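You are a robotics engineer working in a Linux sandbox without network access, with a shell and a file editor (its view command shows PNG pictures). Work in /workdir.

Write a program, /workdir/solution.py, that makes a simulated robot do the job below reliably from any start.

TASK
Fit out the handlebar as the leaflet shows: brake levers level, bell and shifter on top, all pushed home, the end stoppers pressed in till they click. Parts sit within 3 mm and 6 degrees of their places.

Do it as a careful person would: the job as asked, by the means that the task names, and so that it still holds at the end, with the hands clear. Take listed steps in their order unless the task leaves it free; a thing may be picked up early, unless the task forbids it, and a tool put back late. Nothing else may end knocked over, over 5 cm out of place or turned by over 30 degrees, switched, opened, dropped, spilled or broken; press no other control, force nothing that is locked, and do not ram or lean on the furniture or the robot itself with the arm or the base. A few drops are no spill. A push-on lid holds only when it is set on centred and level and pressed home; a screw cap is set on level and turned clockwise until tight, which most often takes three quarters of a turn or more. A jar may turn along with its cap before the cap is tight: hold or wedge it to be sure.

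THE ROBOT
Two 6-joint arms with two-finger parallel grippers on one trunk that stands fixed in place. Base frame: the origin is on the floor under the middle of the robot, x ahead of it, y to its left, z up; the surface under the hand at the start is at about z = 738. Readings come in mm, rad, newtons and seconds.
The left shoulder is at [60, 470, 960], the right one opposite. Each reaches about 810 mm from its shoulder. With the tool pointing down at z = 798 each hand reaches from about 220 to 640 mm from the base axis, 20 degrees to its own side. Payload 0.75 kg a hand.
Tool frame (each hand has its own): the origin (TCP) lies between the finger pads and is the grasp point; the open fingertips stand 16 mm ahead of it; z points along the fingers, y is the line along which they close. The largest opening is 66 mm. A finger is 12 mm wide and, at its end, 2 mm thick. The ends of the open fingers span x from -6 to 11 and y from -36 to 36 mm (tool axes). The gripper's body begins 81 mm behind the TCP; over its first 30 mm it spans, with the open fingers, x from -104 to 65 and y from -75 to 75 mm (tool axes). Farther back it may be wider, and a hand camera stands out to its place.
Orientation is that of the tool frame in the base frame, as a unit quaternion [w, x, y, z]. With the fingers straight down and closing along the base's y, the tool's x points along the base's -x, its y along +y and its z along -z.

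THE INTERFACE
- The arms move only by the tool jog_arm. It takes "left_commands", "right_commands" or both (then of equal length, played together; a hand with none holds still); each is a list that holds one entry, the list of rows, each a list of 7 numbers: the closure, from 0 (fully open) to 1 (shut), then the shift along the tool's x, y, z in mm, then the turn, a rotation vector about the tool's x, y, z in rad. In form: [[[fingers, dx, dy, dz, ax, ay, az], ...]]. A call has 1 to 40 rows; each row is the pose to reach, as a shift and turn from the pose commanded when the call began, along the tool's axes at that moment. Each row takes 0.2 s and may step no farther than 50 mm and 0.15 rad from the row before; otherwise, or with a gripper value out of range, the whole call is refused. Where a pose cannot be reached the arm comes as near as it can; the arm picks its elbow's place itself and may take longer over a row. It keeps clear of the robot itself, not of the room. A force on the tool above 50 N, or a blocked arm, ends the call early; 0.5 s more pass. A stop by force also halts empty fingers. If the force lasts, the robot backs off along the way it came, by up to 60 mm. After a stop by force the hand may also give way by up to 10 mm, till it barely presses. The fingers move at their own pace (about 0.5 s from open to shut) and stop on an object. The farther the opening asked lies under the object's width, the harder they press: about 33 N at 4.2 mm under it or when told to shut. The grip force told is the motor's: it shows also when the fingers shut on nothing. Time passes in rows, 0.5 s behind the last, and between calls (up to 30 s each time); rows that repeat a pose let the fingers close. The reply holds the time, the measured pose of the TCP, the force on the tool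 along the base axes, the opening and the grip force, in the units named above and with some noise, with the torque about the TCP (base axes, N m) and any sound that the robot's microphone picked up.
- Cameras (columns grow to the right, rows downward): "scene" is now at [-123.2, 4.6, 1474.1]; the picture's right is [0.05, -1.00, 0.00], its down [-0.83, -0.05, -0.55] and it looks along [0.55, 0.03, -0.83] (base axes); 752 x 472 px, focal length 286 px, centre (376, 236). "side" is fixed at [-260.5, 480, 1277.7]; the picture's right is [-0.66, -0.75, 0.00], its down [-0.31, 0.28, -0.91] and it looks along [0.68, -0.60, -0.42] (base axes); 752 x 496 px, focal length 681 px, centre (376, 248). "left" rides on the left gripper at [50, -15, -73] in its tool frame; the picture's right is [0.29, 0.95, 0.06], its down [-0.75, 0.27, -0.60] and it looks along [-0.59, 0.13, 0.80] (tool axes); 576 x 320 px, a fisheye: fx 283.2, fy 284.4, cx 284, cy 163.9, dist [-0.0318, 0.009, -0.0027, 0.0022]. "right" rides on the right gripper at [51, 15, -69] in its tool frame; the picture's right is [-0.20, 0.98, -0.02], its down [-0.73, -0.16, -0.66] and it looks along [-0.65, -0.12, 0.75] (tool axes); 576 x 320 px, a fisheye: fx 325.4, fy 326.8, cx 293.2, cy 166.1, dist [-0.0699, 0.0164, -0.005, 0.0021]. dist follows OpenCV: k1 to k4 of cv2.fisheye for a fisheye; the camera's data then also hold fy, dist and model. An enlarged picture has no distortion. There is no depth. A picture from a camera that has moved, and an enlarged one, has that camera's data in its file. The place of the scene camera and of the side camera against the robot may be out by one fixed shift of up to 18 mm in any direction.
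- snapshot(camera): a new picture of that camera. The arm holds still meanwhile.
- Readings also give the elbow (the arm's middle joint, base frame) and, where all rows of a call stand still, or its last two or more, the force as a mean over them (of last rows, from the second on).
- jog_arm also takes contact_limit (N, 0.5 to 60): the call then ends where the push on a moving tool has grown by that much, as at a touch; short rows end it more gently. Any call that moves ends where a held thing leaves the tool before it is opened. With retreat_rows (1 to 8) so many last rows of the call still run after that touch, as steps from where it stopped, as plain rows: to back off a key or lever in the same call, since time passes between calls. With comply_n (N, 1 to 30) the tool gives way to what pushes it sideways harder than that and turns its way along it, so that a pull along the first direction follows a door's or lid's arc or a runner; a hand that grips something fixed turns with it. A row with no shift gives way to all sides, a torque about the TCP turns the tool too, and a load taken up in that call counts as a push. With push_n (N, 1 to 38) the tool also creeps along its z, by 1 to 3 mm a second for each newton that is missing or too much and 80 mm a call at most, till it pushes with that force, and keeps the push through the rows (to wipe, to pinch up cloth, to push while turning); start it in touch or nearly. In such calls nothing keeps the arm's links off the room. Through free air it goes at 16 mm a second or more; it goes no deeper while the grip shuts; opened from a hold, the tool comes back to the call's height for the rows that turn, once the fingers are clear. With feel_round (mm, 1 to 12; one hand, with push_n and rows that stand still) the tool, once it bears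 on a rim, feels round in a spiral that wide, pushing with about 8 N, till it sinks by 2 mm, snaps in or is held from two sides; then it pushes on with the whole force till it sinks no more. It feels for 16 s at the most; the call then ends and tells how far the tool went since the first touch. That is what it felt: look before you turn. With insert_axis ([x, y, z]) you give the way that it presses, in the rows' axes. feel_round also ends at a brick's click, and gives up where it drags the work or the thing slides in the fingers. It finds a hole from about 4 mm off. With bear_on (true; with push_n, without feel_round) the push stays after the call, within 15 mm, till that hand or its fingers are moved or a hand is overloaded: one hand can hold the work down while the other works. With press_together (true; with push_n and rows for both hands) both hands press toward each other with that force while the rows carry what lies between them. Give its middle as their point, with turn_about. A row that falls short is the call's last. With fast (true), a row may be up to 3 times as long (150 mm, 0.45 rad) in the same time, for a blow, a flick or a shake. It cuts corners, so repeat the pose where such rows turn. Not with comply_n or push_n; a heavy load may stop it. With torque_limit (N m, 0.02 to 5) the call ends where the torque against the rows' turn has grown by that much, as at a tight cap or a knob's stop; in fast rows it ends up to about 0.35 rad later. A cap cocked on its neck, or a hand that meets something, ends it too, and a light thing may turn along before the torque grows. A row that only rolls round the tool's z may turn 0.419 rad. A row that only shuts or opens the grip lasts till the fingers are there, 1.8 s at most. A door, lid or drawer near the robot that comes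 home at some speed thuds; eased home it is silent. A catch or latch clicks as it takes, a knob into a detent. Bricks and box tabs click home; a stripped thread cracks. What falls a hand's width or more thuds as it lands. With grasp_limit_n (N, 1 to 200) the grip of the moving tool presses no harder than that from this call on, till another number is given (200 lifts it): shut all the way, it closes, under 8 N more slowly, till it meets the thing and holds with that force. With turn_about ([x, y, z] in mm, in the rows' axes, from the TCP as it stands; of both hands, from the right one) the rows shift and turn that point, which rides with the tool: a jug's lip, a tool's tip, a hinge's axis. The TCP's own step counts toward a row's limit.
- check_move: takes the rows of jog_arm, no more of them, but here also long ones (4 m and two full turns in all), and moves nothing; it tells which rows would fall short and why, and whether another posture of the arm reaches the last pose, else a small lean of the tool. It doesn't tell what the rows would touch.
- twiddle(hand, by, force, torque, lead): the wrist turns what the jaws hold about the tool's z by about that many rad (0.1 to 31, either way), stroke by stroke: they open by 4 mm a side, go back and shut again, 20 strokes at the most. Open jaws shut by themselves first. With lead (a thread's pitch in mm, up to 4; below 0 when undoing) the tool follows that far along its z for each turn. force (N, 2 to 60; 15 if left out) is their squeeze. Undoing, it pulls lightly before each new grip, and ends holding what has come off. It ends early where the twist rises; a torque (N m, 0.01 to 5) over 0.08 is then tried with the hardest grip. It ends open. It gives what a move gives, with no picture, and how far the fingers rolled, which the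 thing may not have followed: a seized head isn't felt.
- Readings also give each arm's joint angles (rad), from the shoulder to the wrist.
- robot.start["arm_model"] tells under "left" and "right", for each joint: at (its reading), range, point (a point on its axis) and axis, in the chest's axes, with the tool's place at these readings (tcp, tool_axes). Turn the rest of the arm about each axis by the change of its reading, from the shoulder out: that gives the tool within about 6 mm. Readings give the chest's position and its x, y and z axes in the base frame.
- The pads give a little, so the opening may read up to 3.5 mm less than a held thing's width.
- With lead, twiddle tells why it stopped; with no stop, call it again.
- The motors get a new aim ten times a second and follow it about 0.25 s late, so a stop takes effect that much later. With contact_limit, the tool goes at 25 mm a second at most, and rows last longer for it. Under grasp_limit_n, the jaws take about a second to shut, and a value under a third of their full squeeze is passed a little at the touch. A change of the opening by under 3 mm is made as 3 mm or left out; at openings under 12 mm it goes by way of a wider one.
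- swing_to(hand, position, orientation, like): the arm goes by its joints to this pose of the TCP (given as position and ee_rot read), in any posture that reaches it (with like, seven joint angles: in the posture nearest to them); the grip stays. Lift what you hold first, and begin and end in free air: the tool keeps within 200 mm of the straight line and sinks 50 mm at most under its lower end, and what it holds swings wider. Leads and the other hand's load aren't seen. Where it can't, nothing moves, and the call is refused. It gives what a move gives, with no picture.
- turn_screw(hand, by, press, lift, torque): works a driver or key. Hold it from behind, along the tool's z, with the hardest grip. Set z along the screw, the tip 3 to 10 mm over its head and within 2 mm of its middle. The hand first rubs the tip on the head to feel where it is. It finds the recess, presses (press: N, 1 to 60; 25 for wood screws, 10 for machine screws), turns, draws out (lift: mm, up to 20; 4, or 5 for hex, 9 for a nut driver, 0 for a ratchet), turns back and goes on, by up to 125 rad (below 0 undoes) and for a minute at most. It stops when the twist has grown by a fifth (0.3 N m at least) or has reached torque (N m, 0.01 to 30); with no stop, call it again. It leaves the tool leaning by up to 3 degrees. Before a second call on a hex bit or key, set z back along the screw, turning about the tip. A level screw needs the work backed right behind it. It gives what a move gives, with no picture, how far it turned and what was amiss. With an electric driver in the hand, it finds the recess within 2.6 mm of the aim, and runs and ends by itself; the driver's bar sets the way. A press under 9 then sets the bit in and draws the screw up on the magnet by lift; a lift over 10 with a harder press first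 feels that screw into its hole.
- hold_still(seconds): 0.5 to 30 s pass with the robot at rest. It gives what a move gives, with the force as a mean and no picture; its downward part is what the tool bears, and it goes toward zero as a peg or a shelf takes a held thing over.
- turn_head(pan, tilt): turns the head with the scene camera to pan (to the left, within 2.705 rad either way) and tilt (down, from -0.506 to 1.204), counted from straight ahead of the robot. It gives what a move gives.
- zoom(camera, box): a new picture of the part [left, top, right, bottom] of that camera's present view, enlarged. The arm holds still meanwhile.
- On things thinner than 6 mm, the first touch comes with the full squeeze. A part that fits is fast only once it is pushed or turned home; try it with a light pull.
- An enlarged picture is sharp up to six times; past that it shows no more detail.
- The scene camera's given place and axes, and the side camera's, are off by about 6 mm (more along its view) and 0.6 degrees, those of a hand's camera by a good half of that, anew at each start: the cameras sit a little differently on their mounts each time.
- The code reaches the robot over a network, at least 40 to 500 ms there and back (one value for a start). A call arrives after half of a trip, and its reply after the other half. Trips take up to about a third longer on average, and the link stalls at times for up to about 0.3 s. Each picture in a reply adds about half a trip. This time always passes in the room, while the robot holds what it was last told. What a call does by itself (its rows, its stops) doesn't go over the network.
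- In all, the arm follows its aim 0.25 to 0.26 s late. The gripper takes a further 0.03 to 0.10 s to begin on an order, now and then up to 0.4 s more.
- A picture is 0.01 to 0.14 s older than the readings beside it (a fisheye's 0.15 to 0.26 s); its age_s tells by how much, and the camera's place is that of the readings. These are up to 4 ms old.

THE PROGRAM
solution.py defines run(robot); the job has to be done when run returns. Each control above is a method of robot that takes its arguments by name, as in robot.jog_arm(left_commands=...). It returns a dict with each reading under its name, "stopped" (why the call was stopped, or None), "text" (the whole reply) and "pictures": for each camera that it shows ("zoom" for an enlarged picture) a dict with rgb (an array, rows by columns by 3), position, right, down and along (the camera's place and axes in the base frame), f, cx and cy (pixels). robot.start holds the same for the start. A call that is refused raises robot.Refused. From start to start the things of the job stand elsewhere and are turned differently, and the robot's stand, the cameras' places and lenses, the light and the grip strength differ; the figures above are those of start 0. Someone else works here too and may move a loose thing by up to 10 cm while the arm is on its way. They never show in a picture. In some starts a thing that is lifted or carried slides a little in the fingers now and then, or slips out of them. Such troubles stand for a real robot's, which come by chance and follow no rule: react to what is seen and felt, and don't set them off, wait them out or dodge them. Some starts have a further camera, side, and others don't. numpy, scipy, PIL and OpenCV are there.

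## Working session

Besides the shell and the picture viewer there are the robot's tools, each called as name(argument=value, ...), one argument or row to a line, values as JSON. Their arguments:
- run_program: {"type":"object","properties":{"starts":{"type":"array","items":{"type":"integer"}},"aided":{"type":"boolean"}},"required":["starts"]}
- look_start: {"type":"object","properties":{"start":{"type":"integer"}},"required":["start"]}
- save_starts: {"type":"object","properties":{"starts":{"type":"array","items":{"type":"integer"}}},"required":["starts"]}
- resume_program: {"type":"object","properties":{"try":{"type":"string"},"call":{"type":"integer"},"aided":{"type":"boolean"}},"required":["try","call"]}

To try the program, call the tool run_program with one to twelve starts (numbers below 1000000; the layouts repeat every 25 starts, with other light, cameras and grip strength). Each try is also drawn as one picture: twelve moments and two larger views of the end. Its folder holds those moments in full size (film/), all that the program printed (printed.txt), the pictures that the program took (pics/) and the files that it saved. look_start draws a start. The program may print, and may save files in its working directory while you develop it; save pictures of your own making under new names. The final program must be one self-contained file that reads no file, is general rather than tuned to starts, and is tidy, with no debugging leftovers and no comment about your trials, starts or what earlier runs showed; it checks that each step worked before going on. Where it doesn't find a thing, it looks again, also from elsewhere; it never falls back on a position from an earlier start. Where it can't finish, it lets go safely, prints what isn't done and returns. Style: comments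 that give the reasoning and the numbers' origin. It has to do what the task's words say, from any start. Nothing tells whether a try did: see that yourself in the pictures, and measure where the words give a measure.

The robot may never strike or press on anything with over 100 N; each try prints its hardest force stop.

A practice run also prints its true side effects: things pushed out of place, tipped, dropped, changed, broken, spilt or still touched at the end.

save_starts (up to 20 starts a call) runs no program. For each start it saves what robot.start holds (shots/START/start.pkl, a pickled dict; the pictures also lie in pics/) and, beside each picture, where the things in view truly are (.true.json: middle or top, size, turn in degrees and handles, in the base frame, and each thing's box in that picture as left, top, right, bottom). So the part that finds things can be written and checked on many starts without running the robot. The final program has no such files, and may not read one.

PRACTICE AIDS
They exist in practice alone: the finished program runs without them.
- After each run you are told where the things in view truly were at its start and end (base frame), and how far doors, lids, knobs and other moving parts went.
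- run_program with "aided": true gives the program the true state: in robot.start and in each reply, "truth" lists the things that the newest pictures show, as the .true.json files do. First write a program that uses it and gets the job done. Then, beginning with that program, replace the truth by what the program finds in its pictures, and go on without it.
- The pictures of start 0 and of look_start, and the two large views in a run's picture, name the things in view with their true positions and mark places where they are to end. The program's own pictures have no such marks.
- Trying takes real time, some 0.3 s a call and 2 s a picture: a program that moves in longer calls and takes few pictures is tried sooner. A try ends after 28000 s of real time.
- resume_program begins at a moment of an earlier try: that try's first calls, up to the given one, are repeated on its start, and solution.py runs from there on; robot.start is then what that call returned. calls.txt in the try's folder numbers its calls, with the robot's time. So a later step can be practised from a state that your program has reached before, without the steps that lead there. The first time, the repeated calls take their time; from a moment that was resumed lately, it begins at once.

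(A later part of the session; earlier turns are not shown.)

run_program(
  starts=[9,4,18],
  aided=true,
)

```text
start 9: the program ran to its end; ended at 157 s after 167 calls; force stops 0; side effects: none; picture: runs/007_start9/film.png
truly, at the start (base frame, mm): grip collar middle [327.0, 131.0, 784.0], turned 4.0 degrees; handlebar grip middle [320.0, 234.0, 784.0], turned -176.0 degrees; grip collar middle [343.0, -105.0, 784.0], turned 4.0 degrees; handlebar grip middle [350.0, -209.0, 784.0], turned -176.0 degrees; brake lever middle [431.0, 219.0, 788.0], turned 8.0 degrees; bicycle bell middle [400.0, 86.0, 790.0], turned 4.0 degrees; bar end stopper middle [332.0, 57.0, 784.0], turned 4.0 degrees; brake lever middle [458.0, -178.0, 788.0], turned 0.0 degrees; thumb shifter middle [402.0, -52.0, 785.0], turned 4.0 degrees; bar end stopper middle [338.0, -32.0, 784.0], turned 4.0 degrees; handlebar board middle [453.0, 21.0, 762.0], turned -86.0 degrees; handlebar stand middle [527.0, 26.0, 833.0], turned -86.0 degrees
truly, at the end (base frame, mm): grip collar middle [327.0, 131.0, 784.0], turned 4.0 degrees; handlebar grip middle [320.0, 234.0, 784.0], turned -176.0 degrees; grip collar middle [343.0, -105.0, 784.0], turned 4.0 degrees; handlebar grip middle [350.0, -209.0, 784.0], turned -176.0 degrees; brake lever middle [431.0, 219.0, 788.0], turned 8.0 degrees; bicycle bell middle [400.0, 86.0, 790.0], turned 4.0 degrees; bar end stopper middle [332.0, 57.0, 784.0], turned 4.0 degrees; brake lever middle [458.0, -178.0, 788.0], turned 0.0 degrees; thumb shifter middle [402.0, -52.0, 785.0], turned 4.0 degrees; bar end stopper middle [338.0, -32.0, 784.0], turned 4.0 degrees; yellow cycling jersey middle [586.0, -475.0, 781.0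], its own corners (two of the hem, then the upper outer ends) [[615.0, -533.0, 748.0], [565.0, -486.0, 748.0], [590.0, -369.0, 748.0], [624.0, -448.0, 747.0]], the middle of its top edge [607.0, -458.0, 823.0], 17% lying open
07.6 -79.9  21.6   8.2] [ -2.4 -44.5   1.6  -0.9  -4.5  -3.8]
(95, 280, 140) (25, 20) [ 19.1  27.   90.9  22.3  36.  -94.3] [ -1.8  -3.9 -16.9   3.1   9.   -3.6]
(95, 320, 140) (0, 0) [ 19.6  42.2  58.1   0.1  80.6 -74.4] [  2.7  -7.6 -11.   -2.8   2.8   1.5]
(95, 270, 135) (0, 0) [ 24.5  46.5  51.1   0.   83.4 -69.5] [  2.5  -5.9 -14.9  -1.2   3.    1.5]
[ 0.5 -0.3 -9.1] [-0.3 -0.2 -3.9] [ 0.5 -0.7  1.9] [ 1.7  2.9  0.8 -0.4 -1.6  0.1] [ 1.5  7.  13.   3.1 -0.4  2.6] [ -2.7 -50.4  -6.7   0.6  -1.4  -3.8]
[-2.4 -1.1 -6.2] [ 0.1  0.3 -2.4] [1.1 0.2 0.3] [ 1.1 -1.6  3.5 -1.6  1.4 -1.3] [ 1.5 -7.1 13.   2.6  1.3  2.6] [ -2.8 -47.8 -11.8   0.6   2.2  -6.2]
[-2.5 -1.5 -6.2] [-1.7 -0.6 -2.4] [1.1 0.1 1.8] [ 1.5  1.3  3.7 -1.8 -0.1  0.9] [ 1.  -7.1 -2.6  0.8  3.7  3.8] [ -0.9 -46.6 -17.1   1.7   2.2  -2.1]
[-0.   0.7  3.3] [ 0.2 -0.2 -0.6] [-1.  -0.7 -2.3] [ 0.4 -1.4 -5.2  0.1 -0.4 -2.6] [ 1.  -2.  -9.8 -0.3  9.6  4.6] [ -1.  -46.6 -22.7   1.7   2.6  -2.1]
[-1.5 -0.4 -1.9] [2.2 1.2 5.4] [2.9 1.2 4.9] [-0.8  0.3 15.9  2.3 -2.6 -2. ] [  1.   -2.  -18.2   1.9   0.8   4.6] [ -2.  -41.9  -5.5   1.7  -0.2  -3.5]
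[-0.6  0.  -1.3] [ 0.4  0.4 -0.9] [ 0.8  0.1 -0.9] [ 0.7 -6.   8.2 -0.5 -3.7  1.9] [  1.  -12.  -18.2   3.6  -1.4   4.6] [ -2.7 -41.9  -4.7   1.7  -4.1  -0.8]
[ 3.1  0.7 -2.2] [ 0.3 -0.1 -0.2] [-0.7 -0.3  0.3] [-1.   4.  -6.2  2.   1.2 -2.6] [  2.1 -12.   -2.2   3.6  -3.6  -3. ] [ -2.7 -50.1  -4.7  -0.2  -1.7  -0.8]
[-0.3  0.2  3.5] [ 0.  -0.3 -0.6] [-0.3 -0.  -0.6] [-0.3 -1.5  0.9  0.9 -1.6  1.6] [ 1.4 -8.1 -2.2  1.2 -1.3 -3. ] [ -2.  -50.1  -9.2   0.8  -1.7   0.6]
[-0.3 -0.7 -2.5] [-0.2  0.5  0.1] [0.3 0.8 0. ] [ 1.4  1.5 -2.3 -6.9  4.7 -1.4] [-0.2 -8.1 -3.2  0.7 -1.3 -0. ] [ -1.3 -49.9  -9.2   0.8   3.4   0.6]
[-1.5  0.3 -1.5] [0.4 0.8 0.1] [-0.1  0.6 -0.3] [-1.   3.1 -6.7  0.2  6.3  0.4] [-0.2 -8.1 -5.7  0.7 -5.5 -0. ] [ -1.3 -46.6  -9.2   1.1   1.   -6.2]
[ 1.3 -1.5 -2.4] [-0.5  0.3 -2. ] [ 0.2 -0.1  0.5] [-2.1  0.2  1.   6.6 -0.7 -1.7] [ 2.3 -8.1 -2.9  0.7 -5.4  5.7] [ -1.3 -52.   -9.2   0.7   1.5  -6.2]
[ 0.   0.9 -0. ] [-0.2 -0.7 -0.8] [ 0.1 -0.4 -0.3] [ 0.5 -1.4  1.4  0.3 -0.8  0.4] [ 2.3 -8.1 -2.5  4.5 -5.4  5.5] [ -2.8 -48.8  -7.1   0.7   0.5  -0.5]
[0.4 0.3 0.6] [ 0.7 -0.1  0.1] [-1.4 -1.  -2.2] [ 0.4 -1.1 -5.9  0.9 -2.1 -2.1] [  2.3  -4.3 -10.1   3.2  10.    5.5] [ -2.  -48.8 -19.6   1.5   0.5  -2. ]
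[ 0.4  0.5 -1.1] [0.4 0.6 0.2] [-0.1 -0.1  0.4] [-1.2  0.4  1.1  3.8 -2.2  0.7] [ 0.7 -4.3  9.1  3.2 10.   3. ] [ -2.  -56.2 -19.6   0.4 -12.1   1.2]

start 4: the program ran to its end; ended at 163 s after 167 calls; force stops 0; side effects: none; picture: runs/007_start4/film.png
truly, at the start (base frame, mm): grip collar middle [292.0, 236.0, 772.0], turned 5.0 degrees; handlebar grip middle [284.0, 335.0, 772.0], turned -175.0 degrees; grip collar middle [311.0, 8.0, 772.0], turned 5.0 degrees; handlebar grip middle [319.0, -91.0, 772.0], turned -175.0 degrees; brake lever middle [391.0, 322.0, 777.0], turned 9.0 degrees; bicycle bell middle [361.0, 219.0, 779.0], turned 17.0 degrees; bar end stopper middle [298.0, 165.0, 772.0], turned 5.0 degrees; brake lever middle [424.0, -61.0, 777.0], turned 2.0 degrees; thumb shifter middle [363.0, 37.0, 774.0], turned 3.0 degrees; bar end stopper middle [305.0, 79.0, 772.0], turned 5.0 degrees; handlebar stand middle [487.0, 137.0, 820.0], turned -85.0 degrees; handlebar board middle [415.0, 131.0, 752.0], turned -85.0 degrees
truly, at the end (base frame, mm): grip collar middle [292.0, 236.0, 772.0], turned 5.0 degrees; handlebar grip middle [284.0, 335.0, 772.0], turned -175.0 degrees; grip collar middle [311.0, 8.0, 772.0], turned 5.0 degrees; handlebar grip middle [319.0, -91.0, 772.0], turned -175.0 degrees; brake lever middle [391.0, 322.0, 777.0], turned 9.0 degrees; bicycle bell middle [361.0, 219.0, 779.0], turned 17.0 degrees; bar end stopper middle [298.0, 165.0, 772.0], turned 5.0 degrees; brake lever middle [424.0, -61.0, 777.0], turned 2.0 degrees; thumb shifter middle [363.0, 37.0, 774.0], turned 3.0 degrees; bar end stopper middle [305.0, 79.0, 772.0], turned 5.0 degrees; yellow cycling jersey middle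 [556.0, -362.0, 771.0], its own corners (two of the hem, then the upper outer ends) [[585.0, -420.0, 738.0], [534.0, -374.0, 738.0], [558.0, -256.0, 738.0], [593.0, -335.0, 737.0]], the middle of its top edge [576.0, -345.0, 813.0], 17% lying open; folded yellow jersey middle [488.0, -623.0, 767.0], turned -84.0 degrees; folded yellow jersey middle [496.0, -618.0, 747.0], turned -87.0 degrees
 85.   10.6  33.4 -72.8] [ -1.3  -7.1 -10.6   5.9  -3.   -1.5]
(95, 320, 140) (0, 0) [ 33.   48.6  49.2   0.3  83.2 -62.3] [ -1.7  -3.  -19.9  -5.9   6.8   2.7]
(95, 270, 135) (0, 0) [ 36.9  58.3  31.6   0.2  91.1 -58.1] [  2.   -6.1 -16.7  -3.6   6.2   1.4]
[ -0.1   0.9 -13.3] [1.6 1.6 2.6] [0.9 1.  5.3] [ -0.7  -7.1  31.5   1.  -20.3  -2.1] [  0.5 -49.2 -14.6   5.  -12.4   1. ] [ -4.3 -68.5  17.3  -3.   10.4  -4.8]
[ 0.8 -0.  10.7] [-1.  -0.5 -8.3] [-1.9 -2.1 -8. ] [ -0.4   6.6 -39.3   3.8  22.8   2.1] [  0.8 -49.2 -20.7   0.6  12.9   1. ] [ -2.6 -44.4  17.3   1.2  13.1  -2.2]
[-4.7 -4.1 -9.5] [-0.1 -0.3  8.5] [1.3 0.7 5. ] [-0.4  6.5  4.1  1.7  1.3  0.6] [  1.1 -49.2 -19.2   0.6  -0.    0.1] [ -2.6 -41.1 -11.    1.1  13.1   1.4]
[ 2.9  0.6 22.8] [0.8 0.8 1. ] [-0.7 -0.4 -0.8] [  0.9 -12.1  21.4  -3.1 -17.9  -2. ] [  1.1 -11.4 -28.4   2.2  -1.1   1.5] [ -1.7 -41.1  -7.    1.1  16.8   1.4]
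[-1.3  1.  -5.2] [0.  0.9 3.1] [1.  0.8 4.9] [-0.4  9.9 -3.   0.6  5.6  0.7] [  1.1 -11.4 -14.4  -0.6  -1.1   1.5] [ -1.7  -5.2 -10.8   0.5   9.6  -8. ]
[-1.5  1.7  1.7] [0.9 0.1 0.4] [-0.  -1.2 -0. ] [  2.2 -13.4  26.   -2.1 -22.4   8.9] [  1.1 -18.8 -14.4   3.5 -13.5   1.5] [-4.1 -5.2 11.9  0.5  9.6 -1.9]
[ -2.9  -2.2 -24.3] [-0.3 -0.1  0.1] [-0.5 -0.   2.8] [ -0.9  18.9 -27.1   0.9  16.5  -6.5] [  1.  -62.8 -15.2   3.5   5.4  -0.9] [ -4.1 -42.2 -17.9  -1.6  10.3  -8.2]
[ 3.5  1.1 26.7] [ 1.9 -0.5  5.9] [0.5 0.  4.8] [  0.7  -1.1  18.3  -0.3 -14.4  -1.1] [  4.1 -15.4   4.9   0.2  -5.6   6. ] [ -0.6 -14.8   1.8  -1.2  10.3   0.5]
[-2.  -1.6 -6.1] [-1.5 -0.1 -3.6] [ -2.7  -0.9 -15. ] [ -0.2 -14.8 -21.7  -4.4  14.6  -5.4] [  1.8 -53.8  -2.3   1.8 -15.   -0.7] [ -2.3 -14.8  19.4  -1.2  -0.4   0.5]
[ -2.6  -0.1 -11.3] [ -2.2  -1.9 -13.5] [-0.9 -2.1 -2.1] [ 1.9 -0.7 -5.6 -0.3 -3.2  1.6] [  1.8 -53.8  15.7   1.2  -6.7  -0.7] [ -1.8 -63.2  24.1  -1.6  -3.4  -4.1]
[-1.2 -1.4 -0.1] [-1.8 -2.  -0.9] [ 0.1 -0.5  2.4] [ 0.5  8.9 -9.9  0.5  4.1  1.7] [  2.5 -53.8   0.6   1.2  -6.7   3.6] [ -1.8 -53.7  -9.3  -1.7   0.6  -4.1]
[-0.  -0.9 -0.3] [1.5 0.5 3.7] [0.7 1.5 7.4] [-1.1  6.3 12.3 -0.7 -8.   2.2] [  2.3 -53.8  -9.3   1.1 -10.    5.5] [ -0.4 -47.8   3.2  -1.7   3.8   0.4]
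[ 2.2  2.6 22.4] [2.  1.  4.3] [2.  0.7 1.2] [ 0.3 -0.9  6.5  2.4  4.5  3. ] [  2.3 -16.   10.2   1.   -8.8   5.5] [ -1.2 -47.8   3.6   0.9  -4.1   1.3]
[-0.3 -0.7  2.3] [ -1.2  -1.2 -12. ] [1.2 2.7 0.1] [-3.1 -1.6  3.8  2.6 10.2 -5.1] [  1.  -51.1 -10.9   1.   -4.8   0.9] [ -1.2 -52.7   6.   -0.9   6.2  -3.8]

start 18: the program ran to its end; ended at 246 s after 167 calls; force stops 9, the hardest at 64 N; side effects: none; picture: runs/007_start18/film.png
truly, at the start (base frame, mm): grip collar middle [336.0, 216.0, 778.0], turned 12.0 degrees; handlebar grip middle [315.0, 314.0, 778.0], turned -168.0 degrees; grip collar middle [385.0, -6.0, 778.0], turned 12.0 degrees; handlebar grip middle [406.0, -104.0, 778.0], turned -168.0 degrees; brake lever middle [423.0, 315.0, 783.0], turned 17.0 degrees; bicycle bell middle [412.0, 184.0, 785.0], turned 12.0 degrees; bar end stopper middle [352.0, 147.0, 778.0], turned 12.0 degrees; brake lever middle [505.0, -60.0, 783.0], turned 8.0 degrees; thumb shifter middle [448.0, 34.0, 780.0], turned -1.0 degrees; bar end stopper middle [370.0, 63.0, 778.0], turned 12.0 degrees; handlebar board middle [472.0, 129.0, 757.0], turned -78.0 degrees; handlebar stand middle [542.0, 144.0, 826.0], turned -78.0 degrees
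truly, at the end (base frame, mm): grip collar middle [336.0, 216.0, 778.0], turned 12.0 degrees; handlebar grip middle [315.0, 314.0, 778.0], turned -168.0 degrees; grip collar middle [385.0, -6.0, 778.0], turned 12.0 degrees; handlebar grip middle [406.0, -104.0, 778.0], turned -168.0 degrees; brake lever middle [423.0, 315.0, 783.0], turned 17.0 degrees; bicycle bell middle [412.0, 184.0, 785.0], turned 12.0 degrees; bar end stopper middle [352.0, 147.0, 778.0], turned 12.0 degrees; brake lever middle [505.0, -60.0, 783.0], turned 8.0 degrees; thumb shifter middle [448.0, 34.0, 780.0], turned -1.0 degrees; bar end stopper middle [370.0, 63.0, 778.0], turned 12.0 degrees; handlebar stand middle [542.0, 144.0, 826.0], turned -78.0 degrees; handlebar board middle [472.0, 129.0, 757.0], turned -78.0 degrees; rusty bearing middle [658.0, 379.0, 766.0], turned 102.0 degrees
r the stop); the commanded pose is now the measured one
[-138.4  -92.4 -120.2] [-101.7  -66.2  -29.3] [-116.8  -77.2  -24. ] [   0.   390.3 -780.8   -1.7  390.    -8.4] [   84.7  1614.8 -1550.4    21.5   585.4    58.2] [  79.4 1552.1 -899.5   10.3  909.8   49.2]
STOP stopped in row 8 (right hand): the force on the tool passed its limit at 60 N (the readings are from after the stop); the commanded pose is now the measured one
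[-141.5  -93.1 -115. ] [-96.5 -58.7 -28.7] [-111.4  -70.8  -21.2] [  -2.8  363.8 -725.6   -2.4  361.6   -2.6] [   72.1  1818.  -1465.4    17.1   489.8    54.4] [  69.3 1668.6 -752.7    8.6  844.9   55.2]
STOP stopped in row 8 (right hand): the force on the tool passed its limit at 60 N (the readings are from after the stop); the commanded pose is now the measured one
[-133.8  -91.3 -116.2] [-93.  -60.7 -30. ] [-104.5  -67.6  -20.1] [  -0.5  380.2 -757.7   -4.   385.     8.4] [   72.6  2023.2 -1381.2    16.9   498.3    51.2] [  70.9 1887.2 -817.8   22.2  785.2   60. ]
STOP stopped in row 9 (right hand): the force on the tool passed its limit at 54 N (the readings are from after the stop); the commanded pose is now the measured one
[-134.4  -89.3 -118.3] [-84.2 -51.6 -24.4] [-96.4 -59.4 -22.7] [  -5.4  339.2 -692.2   -1.6  345.6    1.5] [   65.5  2258.7 -1245.8    16.    428.1    51.7] [  70.3 1998.5 -688.8   28.6  705.5   40.8]
STOP stopped in row 9 (right hand): the force on the tool passed its limit at 50 N (the readings are from after the stop); the commanded pose is now the measured one
[-125.5  -88.4 -115.2] [-75.1 -53.1 -17.4] [-84.5 -60.9 -26.4] [   4.9  351.6 -738.9    4.7  377.7   -0.3] [   78.7  2509.4 -1160.9    16.    410.4    48.5] [  73.9 2245.5 -698.7   24.6  648.4   50.8]
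STOP stopped in row 9 (right hand): the force on the tool passed its limit at 50 N (the readings are from after the stop); the commanded pose is now the measured one
[-119.7  -84.8 -115.8] [-66.1 -40.6  -2.9] [-78.1 -47.4 -38.4] [  -5.8  276.3 -638.8   -2.5  320.9    9.4] [  74.3 2231.  -919.2   31.2  338.4   38.9] [  73.9 2371.1 -555.5   33.5  520.4   48.1]
[-121.9  -68.6  -47.3] [-86.9 -38.5   7.1] [-92.4 -41.8 -17.3] [ -19.9  439.1 -881.9  -22.   452.4    5.9] [   20.3  2498.4 -1094.3     7.4   509.1    59. ] [  73.9 2792.1 -894.6  -17.6  617.1   64.5]
[-149.9 -109.4 -113.6] [-81.8 -41.   12. ] [-85.2 -50.6 -19.6] [  -8.2  386.8 -785.4   -3.5  400.5   -4.3] [   14.1  2312.2 -1078.1   -15.8   418.4    17.5] [  57.4 3002.9 -718.5   12.2  604.    48.4]
```

```bash
cd /workdir; cat runs/007*/printed.txt | head -26 | tr -s ' '
```

```text
(20, 300, 250) (0, 0) [ 9.4 4.6 98.7 -0.2 78.1 -69.1] [ -7.5 -3.1 -15.8 2.2 -4.8 -0.4]
(-100, 260, 100) (0, 0) [ 23.9 3.5 130.2 -0.3 46.6 -54. ] [ 1.7 -5.7 5.7 4.2 -4.6 -0.1]
(-120, 120, 90) (0, 20) [ 35.1 11. 125.9 25.8 32.1 -63.3] [ 4.4 -5.3 -7.4 6.8 -9. -6.3]
(-60, 170, 100) (25, -18) [ 46.6 19. 114.6 -36.7 56.8 -4.3] [ 1.1 -1.4 -15.3 -3.7 5. 2.5]
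(-90, 70, 130) (25, 0, 90) [ 53. 18.6 109.2 -30.3 48.5 84. ] [ 5.6 -35.7 -12.5 -9.9 -1.9 12.2]
(-60, 170, 220) (25, 0, 60) [ 41.7 -1.2 116.1 -24.8 53.7 36.3] [ -3.7 -27.7 -0.5 -1. 4.6 -6.6]
(80, 260, 170) (25, 0, 90) [ 16.3 9.3 111.6 -18.3 39.6 40. ] [ -4.4 -1. -15.2 -0.9 -8.5 2.1]
(80, 200, 180) (25, 0, 90) [ 23.1 13.7 103.4 -19.8 45. 47. ] [ 3.9 -5.1 -11.4 -6.6 -1.5 4.9]
(80, 280, 140) (50, 0) [ 19.1 10.9 131.1 -103.4 24. 35.8] [ -1.6 -30.4 3. -6.4 0.7 4.5]
(95, 280, 140) (25, 20) [ 10.9 9.6 126.8 -37.9 8.9 -34. ] [ -156. 30. -175.1 1215.2 308.8 -1256.8]
(95, 320, 140) (0, 0) [ 10.1 15.3 105.9 -16.9 52.5 -52. ] [-119.7 114.6 -212.4 293.7 208.7 -397.2]
(95, 270, 135) (0, 0) [ 15.1 20.7 99.9 -17.1 54.5 -46.9] [-105.7 72.5 -175. 297. 189. -384.4]
[-7.6 1.7 -7.2] [ 5.3 -10.8 16.3] [-5.9 1.6 -5.3] [ -75.9 -44.7 43.5 184.8 -92.9 -270.7] [ -83.2 107.7 13. 213.9 220.8 -288.3] [ -99.7 -36. -205.9 201.7 -12. -229.7]
[-6.1 3.1 0.4] [ 4.5 -4.2 11.6] [-1. 0.6 -2.7] [ 1.2 -14.7 15. -0.4 -23.1 36.4] [ -83.5 141.5 -211.7 210.1 281.8 -246.8] [ -98. 95.8 -235.8 202.1 274.7 -237.2]
[-1.4 -2.5 -0.1] [-0.1 1.5 1.7] [ 2.7 2.8 -0.3] [ 5.2 -6.3 9.5 4.6 -1.5 -6.5] [ -82. 140.4 -211.7 199.8 287.7 -243.5] [ -90.1 95.8 -235. 198.5 274.7 -237.2]
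[-3.7 -3.7 0.3] [-2.4 0.4 0.9] [0.1 0.3 1.5] [ 0.2 2.2 1.8 1.6 -3.6 7.2] [ -94.6 147.1 -226. 202.3 284.3 -255. ] [ -91.3 108. -242.3 204.3 277.6 -247.3]
[-1.9 0.6 0.1] [-1. 1. -0.] [ 1.4 -0.6 -0.4] [-0.7 -4. 5.5 -0.3 -0.8 -0.9] [ -95.2 141.7 -234. 209.5 284.3 -258.2] [ -91.3 115.8 -239.3 209.7 276.7 -253.9]
[ 1.3 -0.5 1.5] [1.5 0.3 1.6] [2.1 1.5 1.7] [ 5.1 0.7 5.2 -2.7 1.9 1.5] [ -95.2 139.5 -234. 209.5 284.3 -258.2] [ -89.7 115.8 -234.3 209.7 277.5 -257.4]
[-0.8 -2.5 -1.2] [-2.4 -1. -1.1] [-0.5 -0.4 0.6] [ 1.8 1.1 0.8 -7. -3.2 3.8] [ -95.7 139.5 -239.9 197.7 286.8 -244.6] [ -94.1 119.2 -243.6 201.5 277.5 -248.4]
[3.3 4.7 3.9] [2.9 0.9 1.5] [-0.7 -0.8 -1.2] [-4.5 -1.4 -1.5 6.5 -0. -6.2] [ -89.4 137.4 -221. 197.7 286.8 -254.2] [ -94.1 119.2 -243.6 209.8 270. -264.6]
[-3.6 -1.3 -5. ] [-4.9 0.4 0. ] [ 3.8 -1.1 5.6] [ 0.9 7.9 7.6 -4.7 4.3 -0. ] [ -89.4 137.4 -234.2 198.1 286.7 -244.2] [ -97.9 126.1 -248.6 209.8 276. -244.2]
[2.2 0.6 4.3] [ 1.9 -0.1 -0.1] [ 1.3 -1.8 -0.5] [ -6.5 -6. 8.1 8. -2.9 -12. ] [ -91.6 134.3 -209. 198.1 286.7 -257.9] [ -97.9 126.1 -248.6 210.2 268.9 -244.2]
[-0.2 3.7 -0.9] [0.1 2.3 2.2] [0. 0.5 1.6] [ 1.4 0.3 5.4 -0.7 -8.7 -1. ] [ -85. 134.3 -219.2 203.2 275.8 -256. ] [ -90.9 126.1 -240.3 210.2 271.5 -244.2]
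[-1.1 -2.1 -1.4] [-2. -2.2 -1.6] [-0.4 0.1 -0.5] [ 0.9 -1.5 0.4 -1.3 -2.6 1. ] [ -85. 134.3 -243.9 197.1 276.2 -256. ] [ -94.4 126.1 -243.4 200.2 271.5 -247.6]
[ 1.4 -0.6 -1.2] [ 1.5 0.2 -0.6] [ 1.1 -1.2 -0. ] [-2.3 -1.4 2.2 0.8 4. -4.1] [ -89. 134.3 -243.9 208.7 285.6 -253.9] [ -94.4 118.1 -243.4 208. 277.4 -247.6]
[-1.5 0.8 0.6] [ 1. -0.6 5.3] [ 3. -0.6 2.8] [ 0. 0.6 9.6 -0.3 -0.3 1.4] [ -85.6 146.3 -243.9 201.4 277.9 -243.6] [ -94.4 118.1 -234.2 199.3 277.2 -245.1]
```

```bash
cd /workdir && ls -la . src dev runs && wc -l src/* dev/*.py && cat src/a_geom.py src/b_mesh.py
```

```text
.:
total 48
drwxr-xr-x  9 agent agent 4096 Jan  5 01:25 .
drwxr-xr-x 22 root  root  4096 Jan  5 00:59 ..
drwxr-xr-x  2 agent agent 4096 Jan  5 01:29 dev
-rw-r--r--  1 agent agent  639 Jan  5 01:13 mont.py
drwxr-xr-x  2 agent agent 4096 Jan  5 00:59 pics
drwxr-xr-x  9 agent agent 4096 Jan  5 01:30 runs
drwxr-xr-x 27 agent agent 4096 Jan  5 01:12 shots
-rw-r--r--  1 agent agent 5969 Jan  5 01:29 solution.py
drwxr-xr-x  2 agent agent 4096 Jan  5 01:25 src
drwxr-xr-x  3 agent agent 4096 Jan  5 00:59 start0
drwxr-xr-x  2 agent agent 4096 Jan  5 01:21 v

dev:
total 52
drwxr-xr-x 2 agent agent 4096 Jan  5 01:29 .
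drwxr-xr-x 9 agent agent 4096 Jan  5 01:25 ..
-rw-r--r-- 1 agent agent 2948 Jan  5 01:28 D.json
-rw-r--r-- 1 agent agent 1756 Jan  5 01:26 all.py
-rw-r--r-- 1 agent agent 2590 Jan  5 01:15 base.py
-rw-r--r-- 1 agent agent 2907 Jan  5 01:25 bundle.py
-rw-r--r-- 1 agent agent 1485 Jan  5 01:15 e1.py
-rw-r--r-- 1 agent agent 2064 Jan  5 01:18 e2.py
-rw-r--r-- 1 agent agent 2444 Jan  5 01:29 e3.py
-rw-r--r-- 1 agent agent  935 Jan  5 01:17 kin.py
-rw-r--r-- 1 agent agent  807 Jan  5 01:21 load.py
-rw-r--r-- 1 agent agent 4267 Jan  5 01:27 models.py

runs:
total 36
drwxr-xr-x 9 agent agent 4096 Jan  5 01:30 .
drwxr-xr-x 9 agent agent 4096 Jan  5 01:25 ..
drwxr-xr-x 4 agent agent 4096 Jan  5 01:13 003_start4
drwxr-xr-x 3 agent agent 4096 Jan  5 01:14 004_start9
drwxr-xr-x 4 agent agent 4096 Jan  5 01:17 005_start9
drwxr-xr-x 4 agent agent 4096 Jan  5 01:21 006_start9
drwxr-xr-x 4 agent agent 4096 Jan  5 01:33 007_start18
drwxr-xr-x 4 agent agent 4096 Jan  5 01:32 007_start4
drwxr-xr-x 4 agent agent 4096 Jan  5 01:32 007_start9

src:
total 28
drwxr-xr-x 2 agent agent 4096 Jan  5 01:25 .
drwxr-xr-x 9 agent agent 4096 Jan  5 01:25 ..
-rw-r--r-- 1 agent agent 1091 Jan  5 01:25 a_geom.py
-rw-r--r-- 1 agent agent 5369 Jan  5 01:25 b_mesh.py
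-rw-r--r-- 1 agent agent 7568 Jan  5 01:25 d_fit.py
   56 src/a_geom.py
  101 src/b_mesh.py
  139 src/d_fit.py
   28 dev/all.py
   51 dev/base.py
   48 dev/bundle.py
   32 dev/e1.py
   38 dev/e2.py
   36 dev/e3.py
   18 dev/kin.py
   14 dev/load.py
   52 dev/models.py
  613 total
import cv2
import numpy as np
from scipy.optimize import least_squares
from scipy.spatial.transform import Rotation

X, Y, Z = np.eye(3)
DEG = np.pi / 180


# ---------------------------------------------------------------- geometry

def rot(vector):
    return cv2.Rodrigues(np.asarray(vector, float))[0]


def rotvec(matrix):
    return Rotation.from_matrix(matrix[:3, :3]).as_rotvec()


def frame(position=(0, 0, 0), axes=np.eye(3)):
    pose = np.eye(4)
    pose[:3, :3], pose[:3, 3] = axes, position
    return pose


def shift(x=0.0, y=0.0, z=0.0):
    return frame((x, y, z))


def turn(vector):
    return frame(axes=rot(vector))


def inv(pose):
    return frame(-pose[:3, :3].T @ pose[:3, 3], pose[:3, :3].T)


def apply(pose, points):
    return np.asarray(points, float) @ pose[:3, :3].T + pose[:3, 3]


def step(six):
    return frame(six[:3], rot(six[3:]))


def unstep(pose):
    return np.r_[pose[:3, 3], rotvec(pose)]


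def length(vectors):
    return np.linalg.norm(vectors, axis=-1)


def unit(vectors):
    return vectors / np.maximum(length(vectors), 1e-12)[..., None]


# ------------------------------------------------------------------ shapes
# A skin is a grid of points, rings by corners, closed round each ring.

def lathe(centre, axis, profile, corners=40):
    """Skin of a turned body; the profile runs (place along the axis, radius) up its outside."""
    axis = unit(np.asarray(axis, float))
    across = unit(np.cross(axis, X if abs(axis[0]) < 0.9 else Z))
    angle = np.arange(corners) * 2 * np.pi / corners
    spokes = np.outer(np.cos(angle), across) + np.outer(np.sin(angle), np.cross(axis, across))
    return np.array([centre + along * axis + radius * spokes for along, radius in profile])


def rod(centre, axis, start, end, radius, corners=24):
    return lathe(centre, axis, [(start, 0), (start, radius), (end, radius), (end, 0)], corners)


def block(low, high, rounding):
    """Skin of a box with rounded edges: a ball whose eight octants are drawn apart."""
    low, high = np.add(low, rounding), np.subtract(high, rounding)
    quarter = np.linspace(0, np.pi / 2, 5)
    posts = [(high[0], high[1]), (low[0], high[1]), (low[0], low[1]), (high[0], low[1])]
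    rings = [[(x + rounding * np.cos(up) * np.cos(a + k * np.pi / 2),
               y + rounding * np.cos(up) * np.sin(a + k * np.pi / 2), z + rounding * np.sin(up))
              for k, (x, y) in enumerate(posts) for a in quarter]
             for z, ups in ((low[2], quarter - np.pi / 2), (high[2], quarter)) for up in ups]
    return capped(rings)


def capped(rings):
    rings = np.asarray(rings, float)
    ends = np.broadcast_to(rings[[0, -1]].mean(1, keepdims=True), (2,) + rings.shape[1:])
    return np.concatenate([ends[:1], rings, ends[1:]])


def blade(path, half_width, half_height):
    """Skin of an oval rod bent along a path in the x-y plane."""
    path = np.c_[path, np.zeros(len(path))]
    runs = unit(np.diff(path, axis=0))
    ways = unit(np.r_[runs[:1], runs] + np.r_[runs, runs[-1:]])
    angle = np.arange(20) * np.pi / 10
    return capped([point + np.outer(np.cos(angle), half_width * np.cross(Z, way))
                   + np.outer(np.sin(angle), half_height * Z) for point, way in zip(path, ways)])


def mirrored(skins):
    return [skin[:, ::-1] * [1, -1, 1] for skin in skins]


class Shape:
    """Skins joined into one rigid thing, with what is needed to draw its outline from anywhere."""

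    def __init__(self, skins):
        points, quads, edges, sides, owner = [], [], [], [], []
        for number, skin in enumerate(skins):
            rings, corners = skin.shape[:2]
            at = sum(map(len, points)) + np.arange(rings * corners).reshape(rings, corners)
            face = sum(map(len, quads)) + np.arange((rings - 1) * corners).reshape(-1, corners)
            onward = np.roll(at, -1, 1)
            points.append(skin.reshape(-1, 3))
            quads.append(np.stack([at[:-1], onward[:-1], onward[1:], at[1:]], -1).reshape(-1, 4))
            for ends, faces in (((at[1:-1], onward[1:-1]), (face[:-1], face[1:])),
                                ((at[:-1], at[1:]), (np.roll(face, 1, 1), face))):
                edges.append(np.stack(ends, -1).reshape(-1, 2))
                sides.append(np.stack(faces, -1).reshape(-1, 2))
                owner.append(np.full(len(edges[-1]), number))
        self.points, self.quads = np.concatenate(points), np.concatenate(quads)
        corner = self.points[self.quads]
        self.normals = unit(np.cross(corner[:, 2] - corner[:, 0], corner[:, 3] - corner[:, 1]))
        self.levels = np.sum(self.normals * corner.mean(1), 1)
        edges, sides = np.concatenate(edges), np.concatenate(sides)
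        real = (length(self.normals[sides]).min(1) > 0.5) & (
            length(np.diff(self.points[edges], axis=1)[:, 0]) > 1e-3)
        self.edges, self.sides, self.owner = edges[real], sides[real], np.concatenate(owner)[real]
        # A fold of over 35 degrees shows as a step in the shading.
        self.sharp = np.prod(self.normals[self.sides], axis=1).sum(1) < np.cos(35 * DEG)

    def facing(self, pose):
        """Which faces are turned to the camera; pose is the shape's in the camera's frame."""
        return self.normals @ inv(pose)[:3, 3] > self.levels + 1e-9

    def hides(self, pose, points, slack):
        """Which of these points (camera frame) lie more than slack behind the shape."""
        front = self.facing(pose)
        corner = apply(pose, self.points)[self.quads[front]]
        normal = self.normals[front] @ pose[:3, :3].T
        ahead = corner[..., 2].min(1) > 1
        flat = corner[..., :2] / np.maximum(corner[..., 2:], 1)
        low = np.where(ahead[:, None], flat.min(1), -np.inf).astype(np.float32)
        high = np.where(ahead[:, None], flat.max(1), np.inf).astype(np.float32)
        u, v = (points[:, :2] / points[:, 2:]).astype(np.float32).T[..., None]
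        ray, face = np.nonzero((u > low[:, 0]) & (u < high[:, 0]) & (v > low[:, 1]) & (v < high[:, 1]))
        walls = np.cross(corner, np.roll(corner, -1, 1))
        inside = (np.einsum('nkj,nj->nk', walls[face], points[ray]) <= 1e-9).all(1)
        ray, face = ray[inside], face[inside]
        reach = np.sum(normal * corner.mean(1), 1)[face] / np.minimum(
            np.sum(normal[face] * unit(points[ray]), 1), -1e-9)
        hidden = np.zeros(len(points), bool)
        hidden[ray[reach < length(points[ray]) - slack]] = True
        return hidden
```

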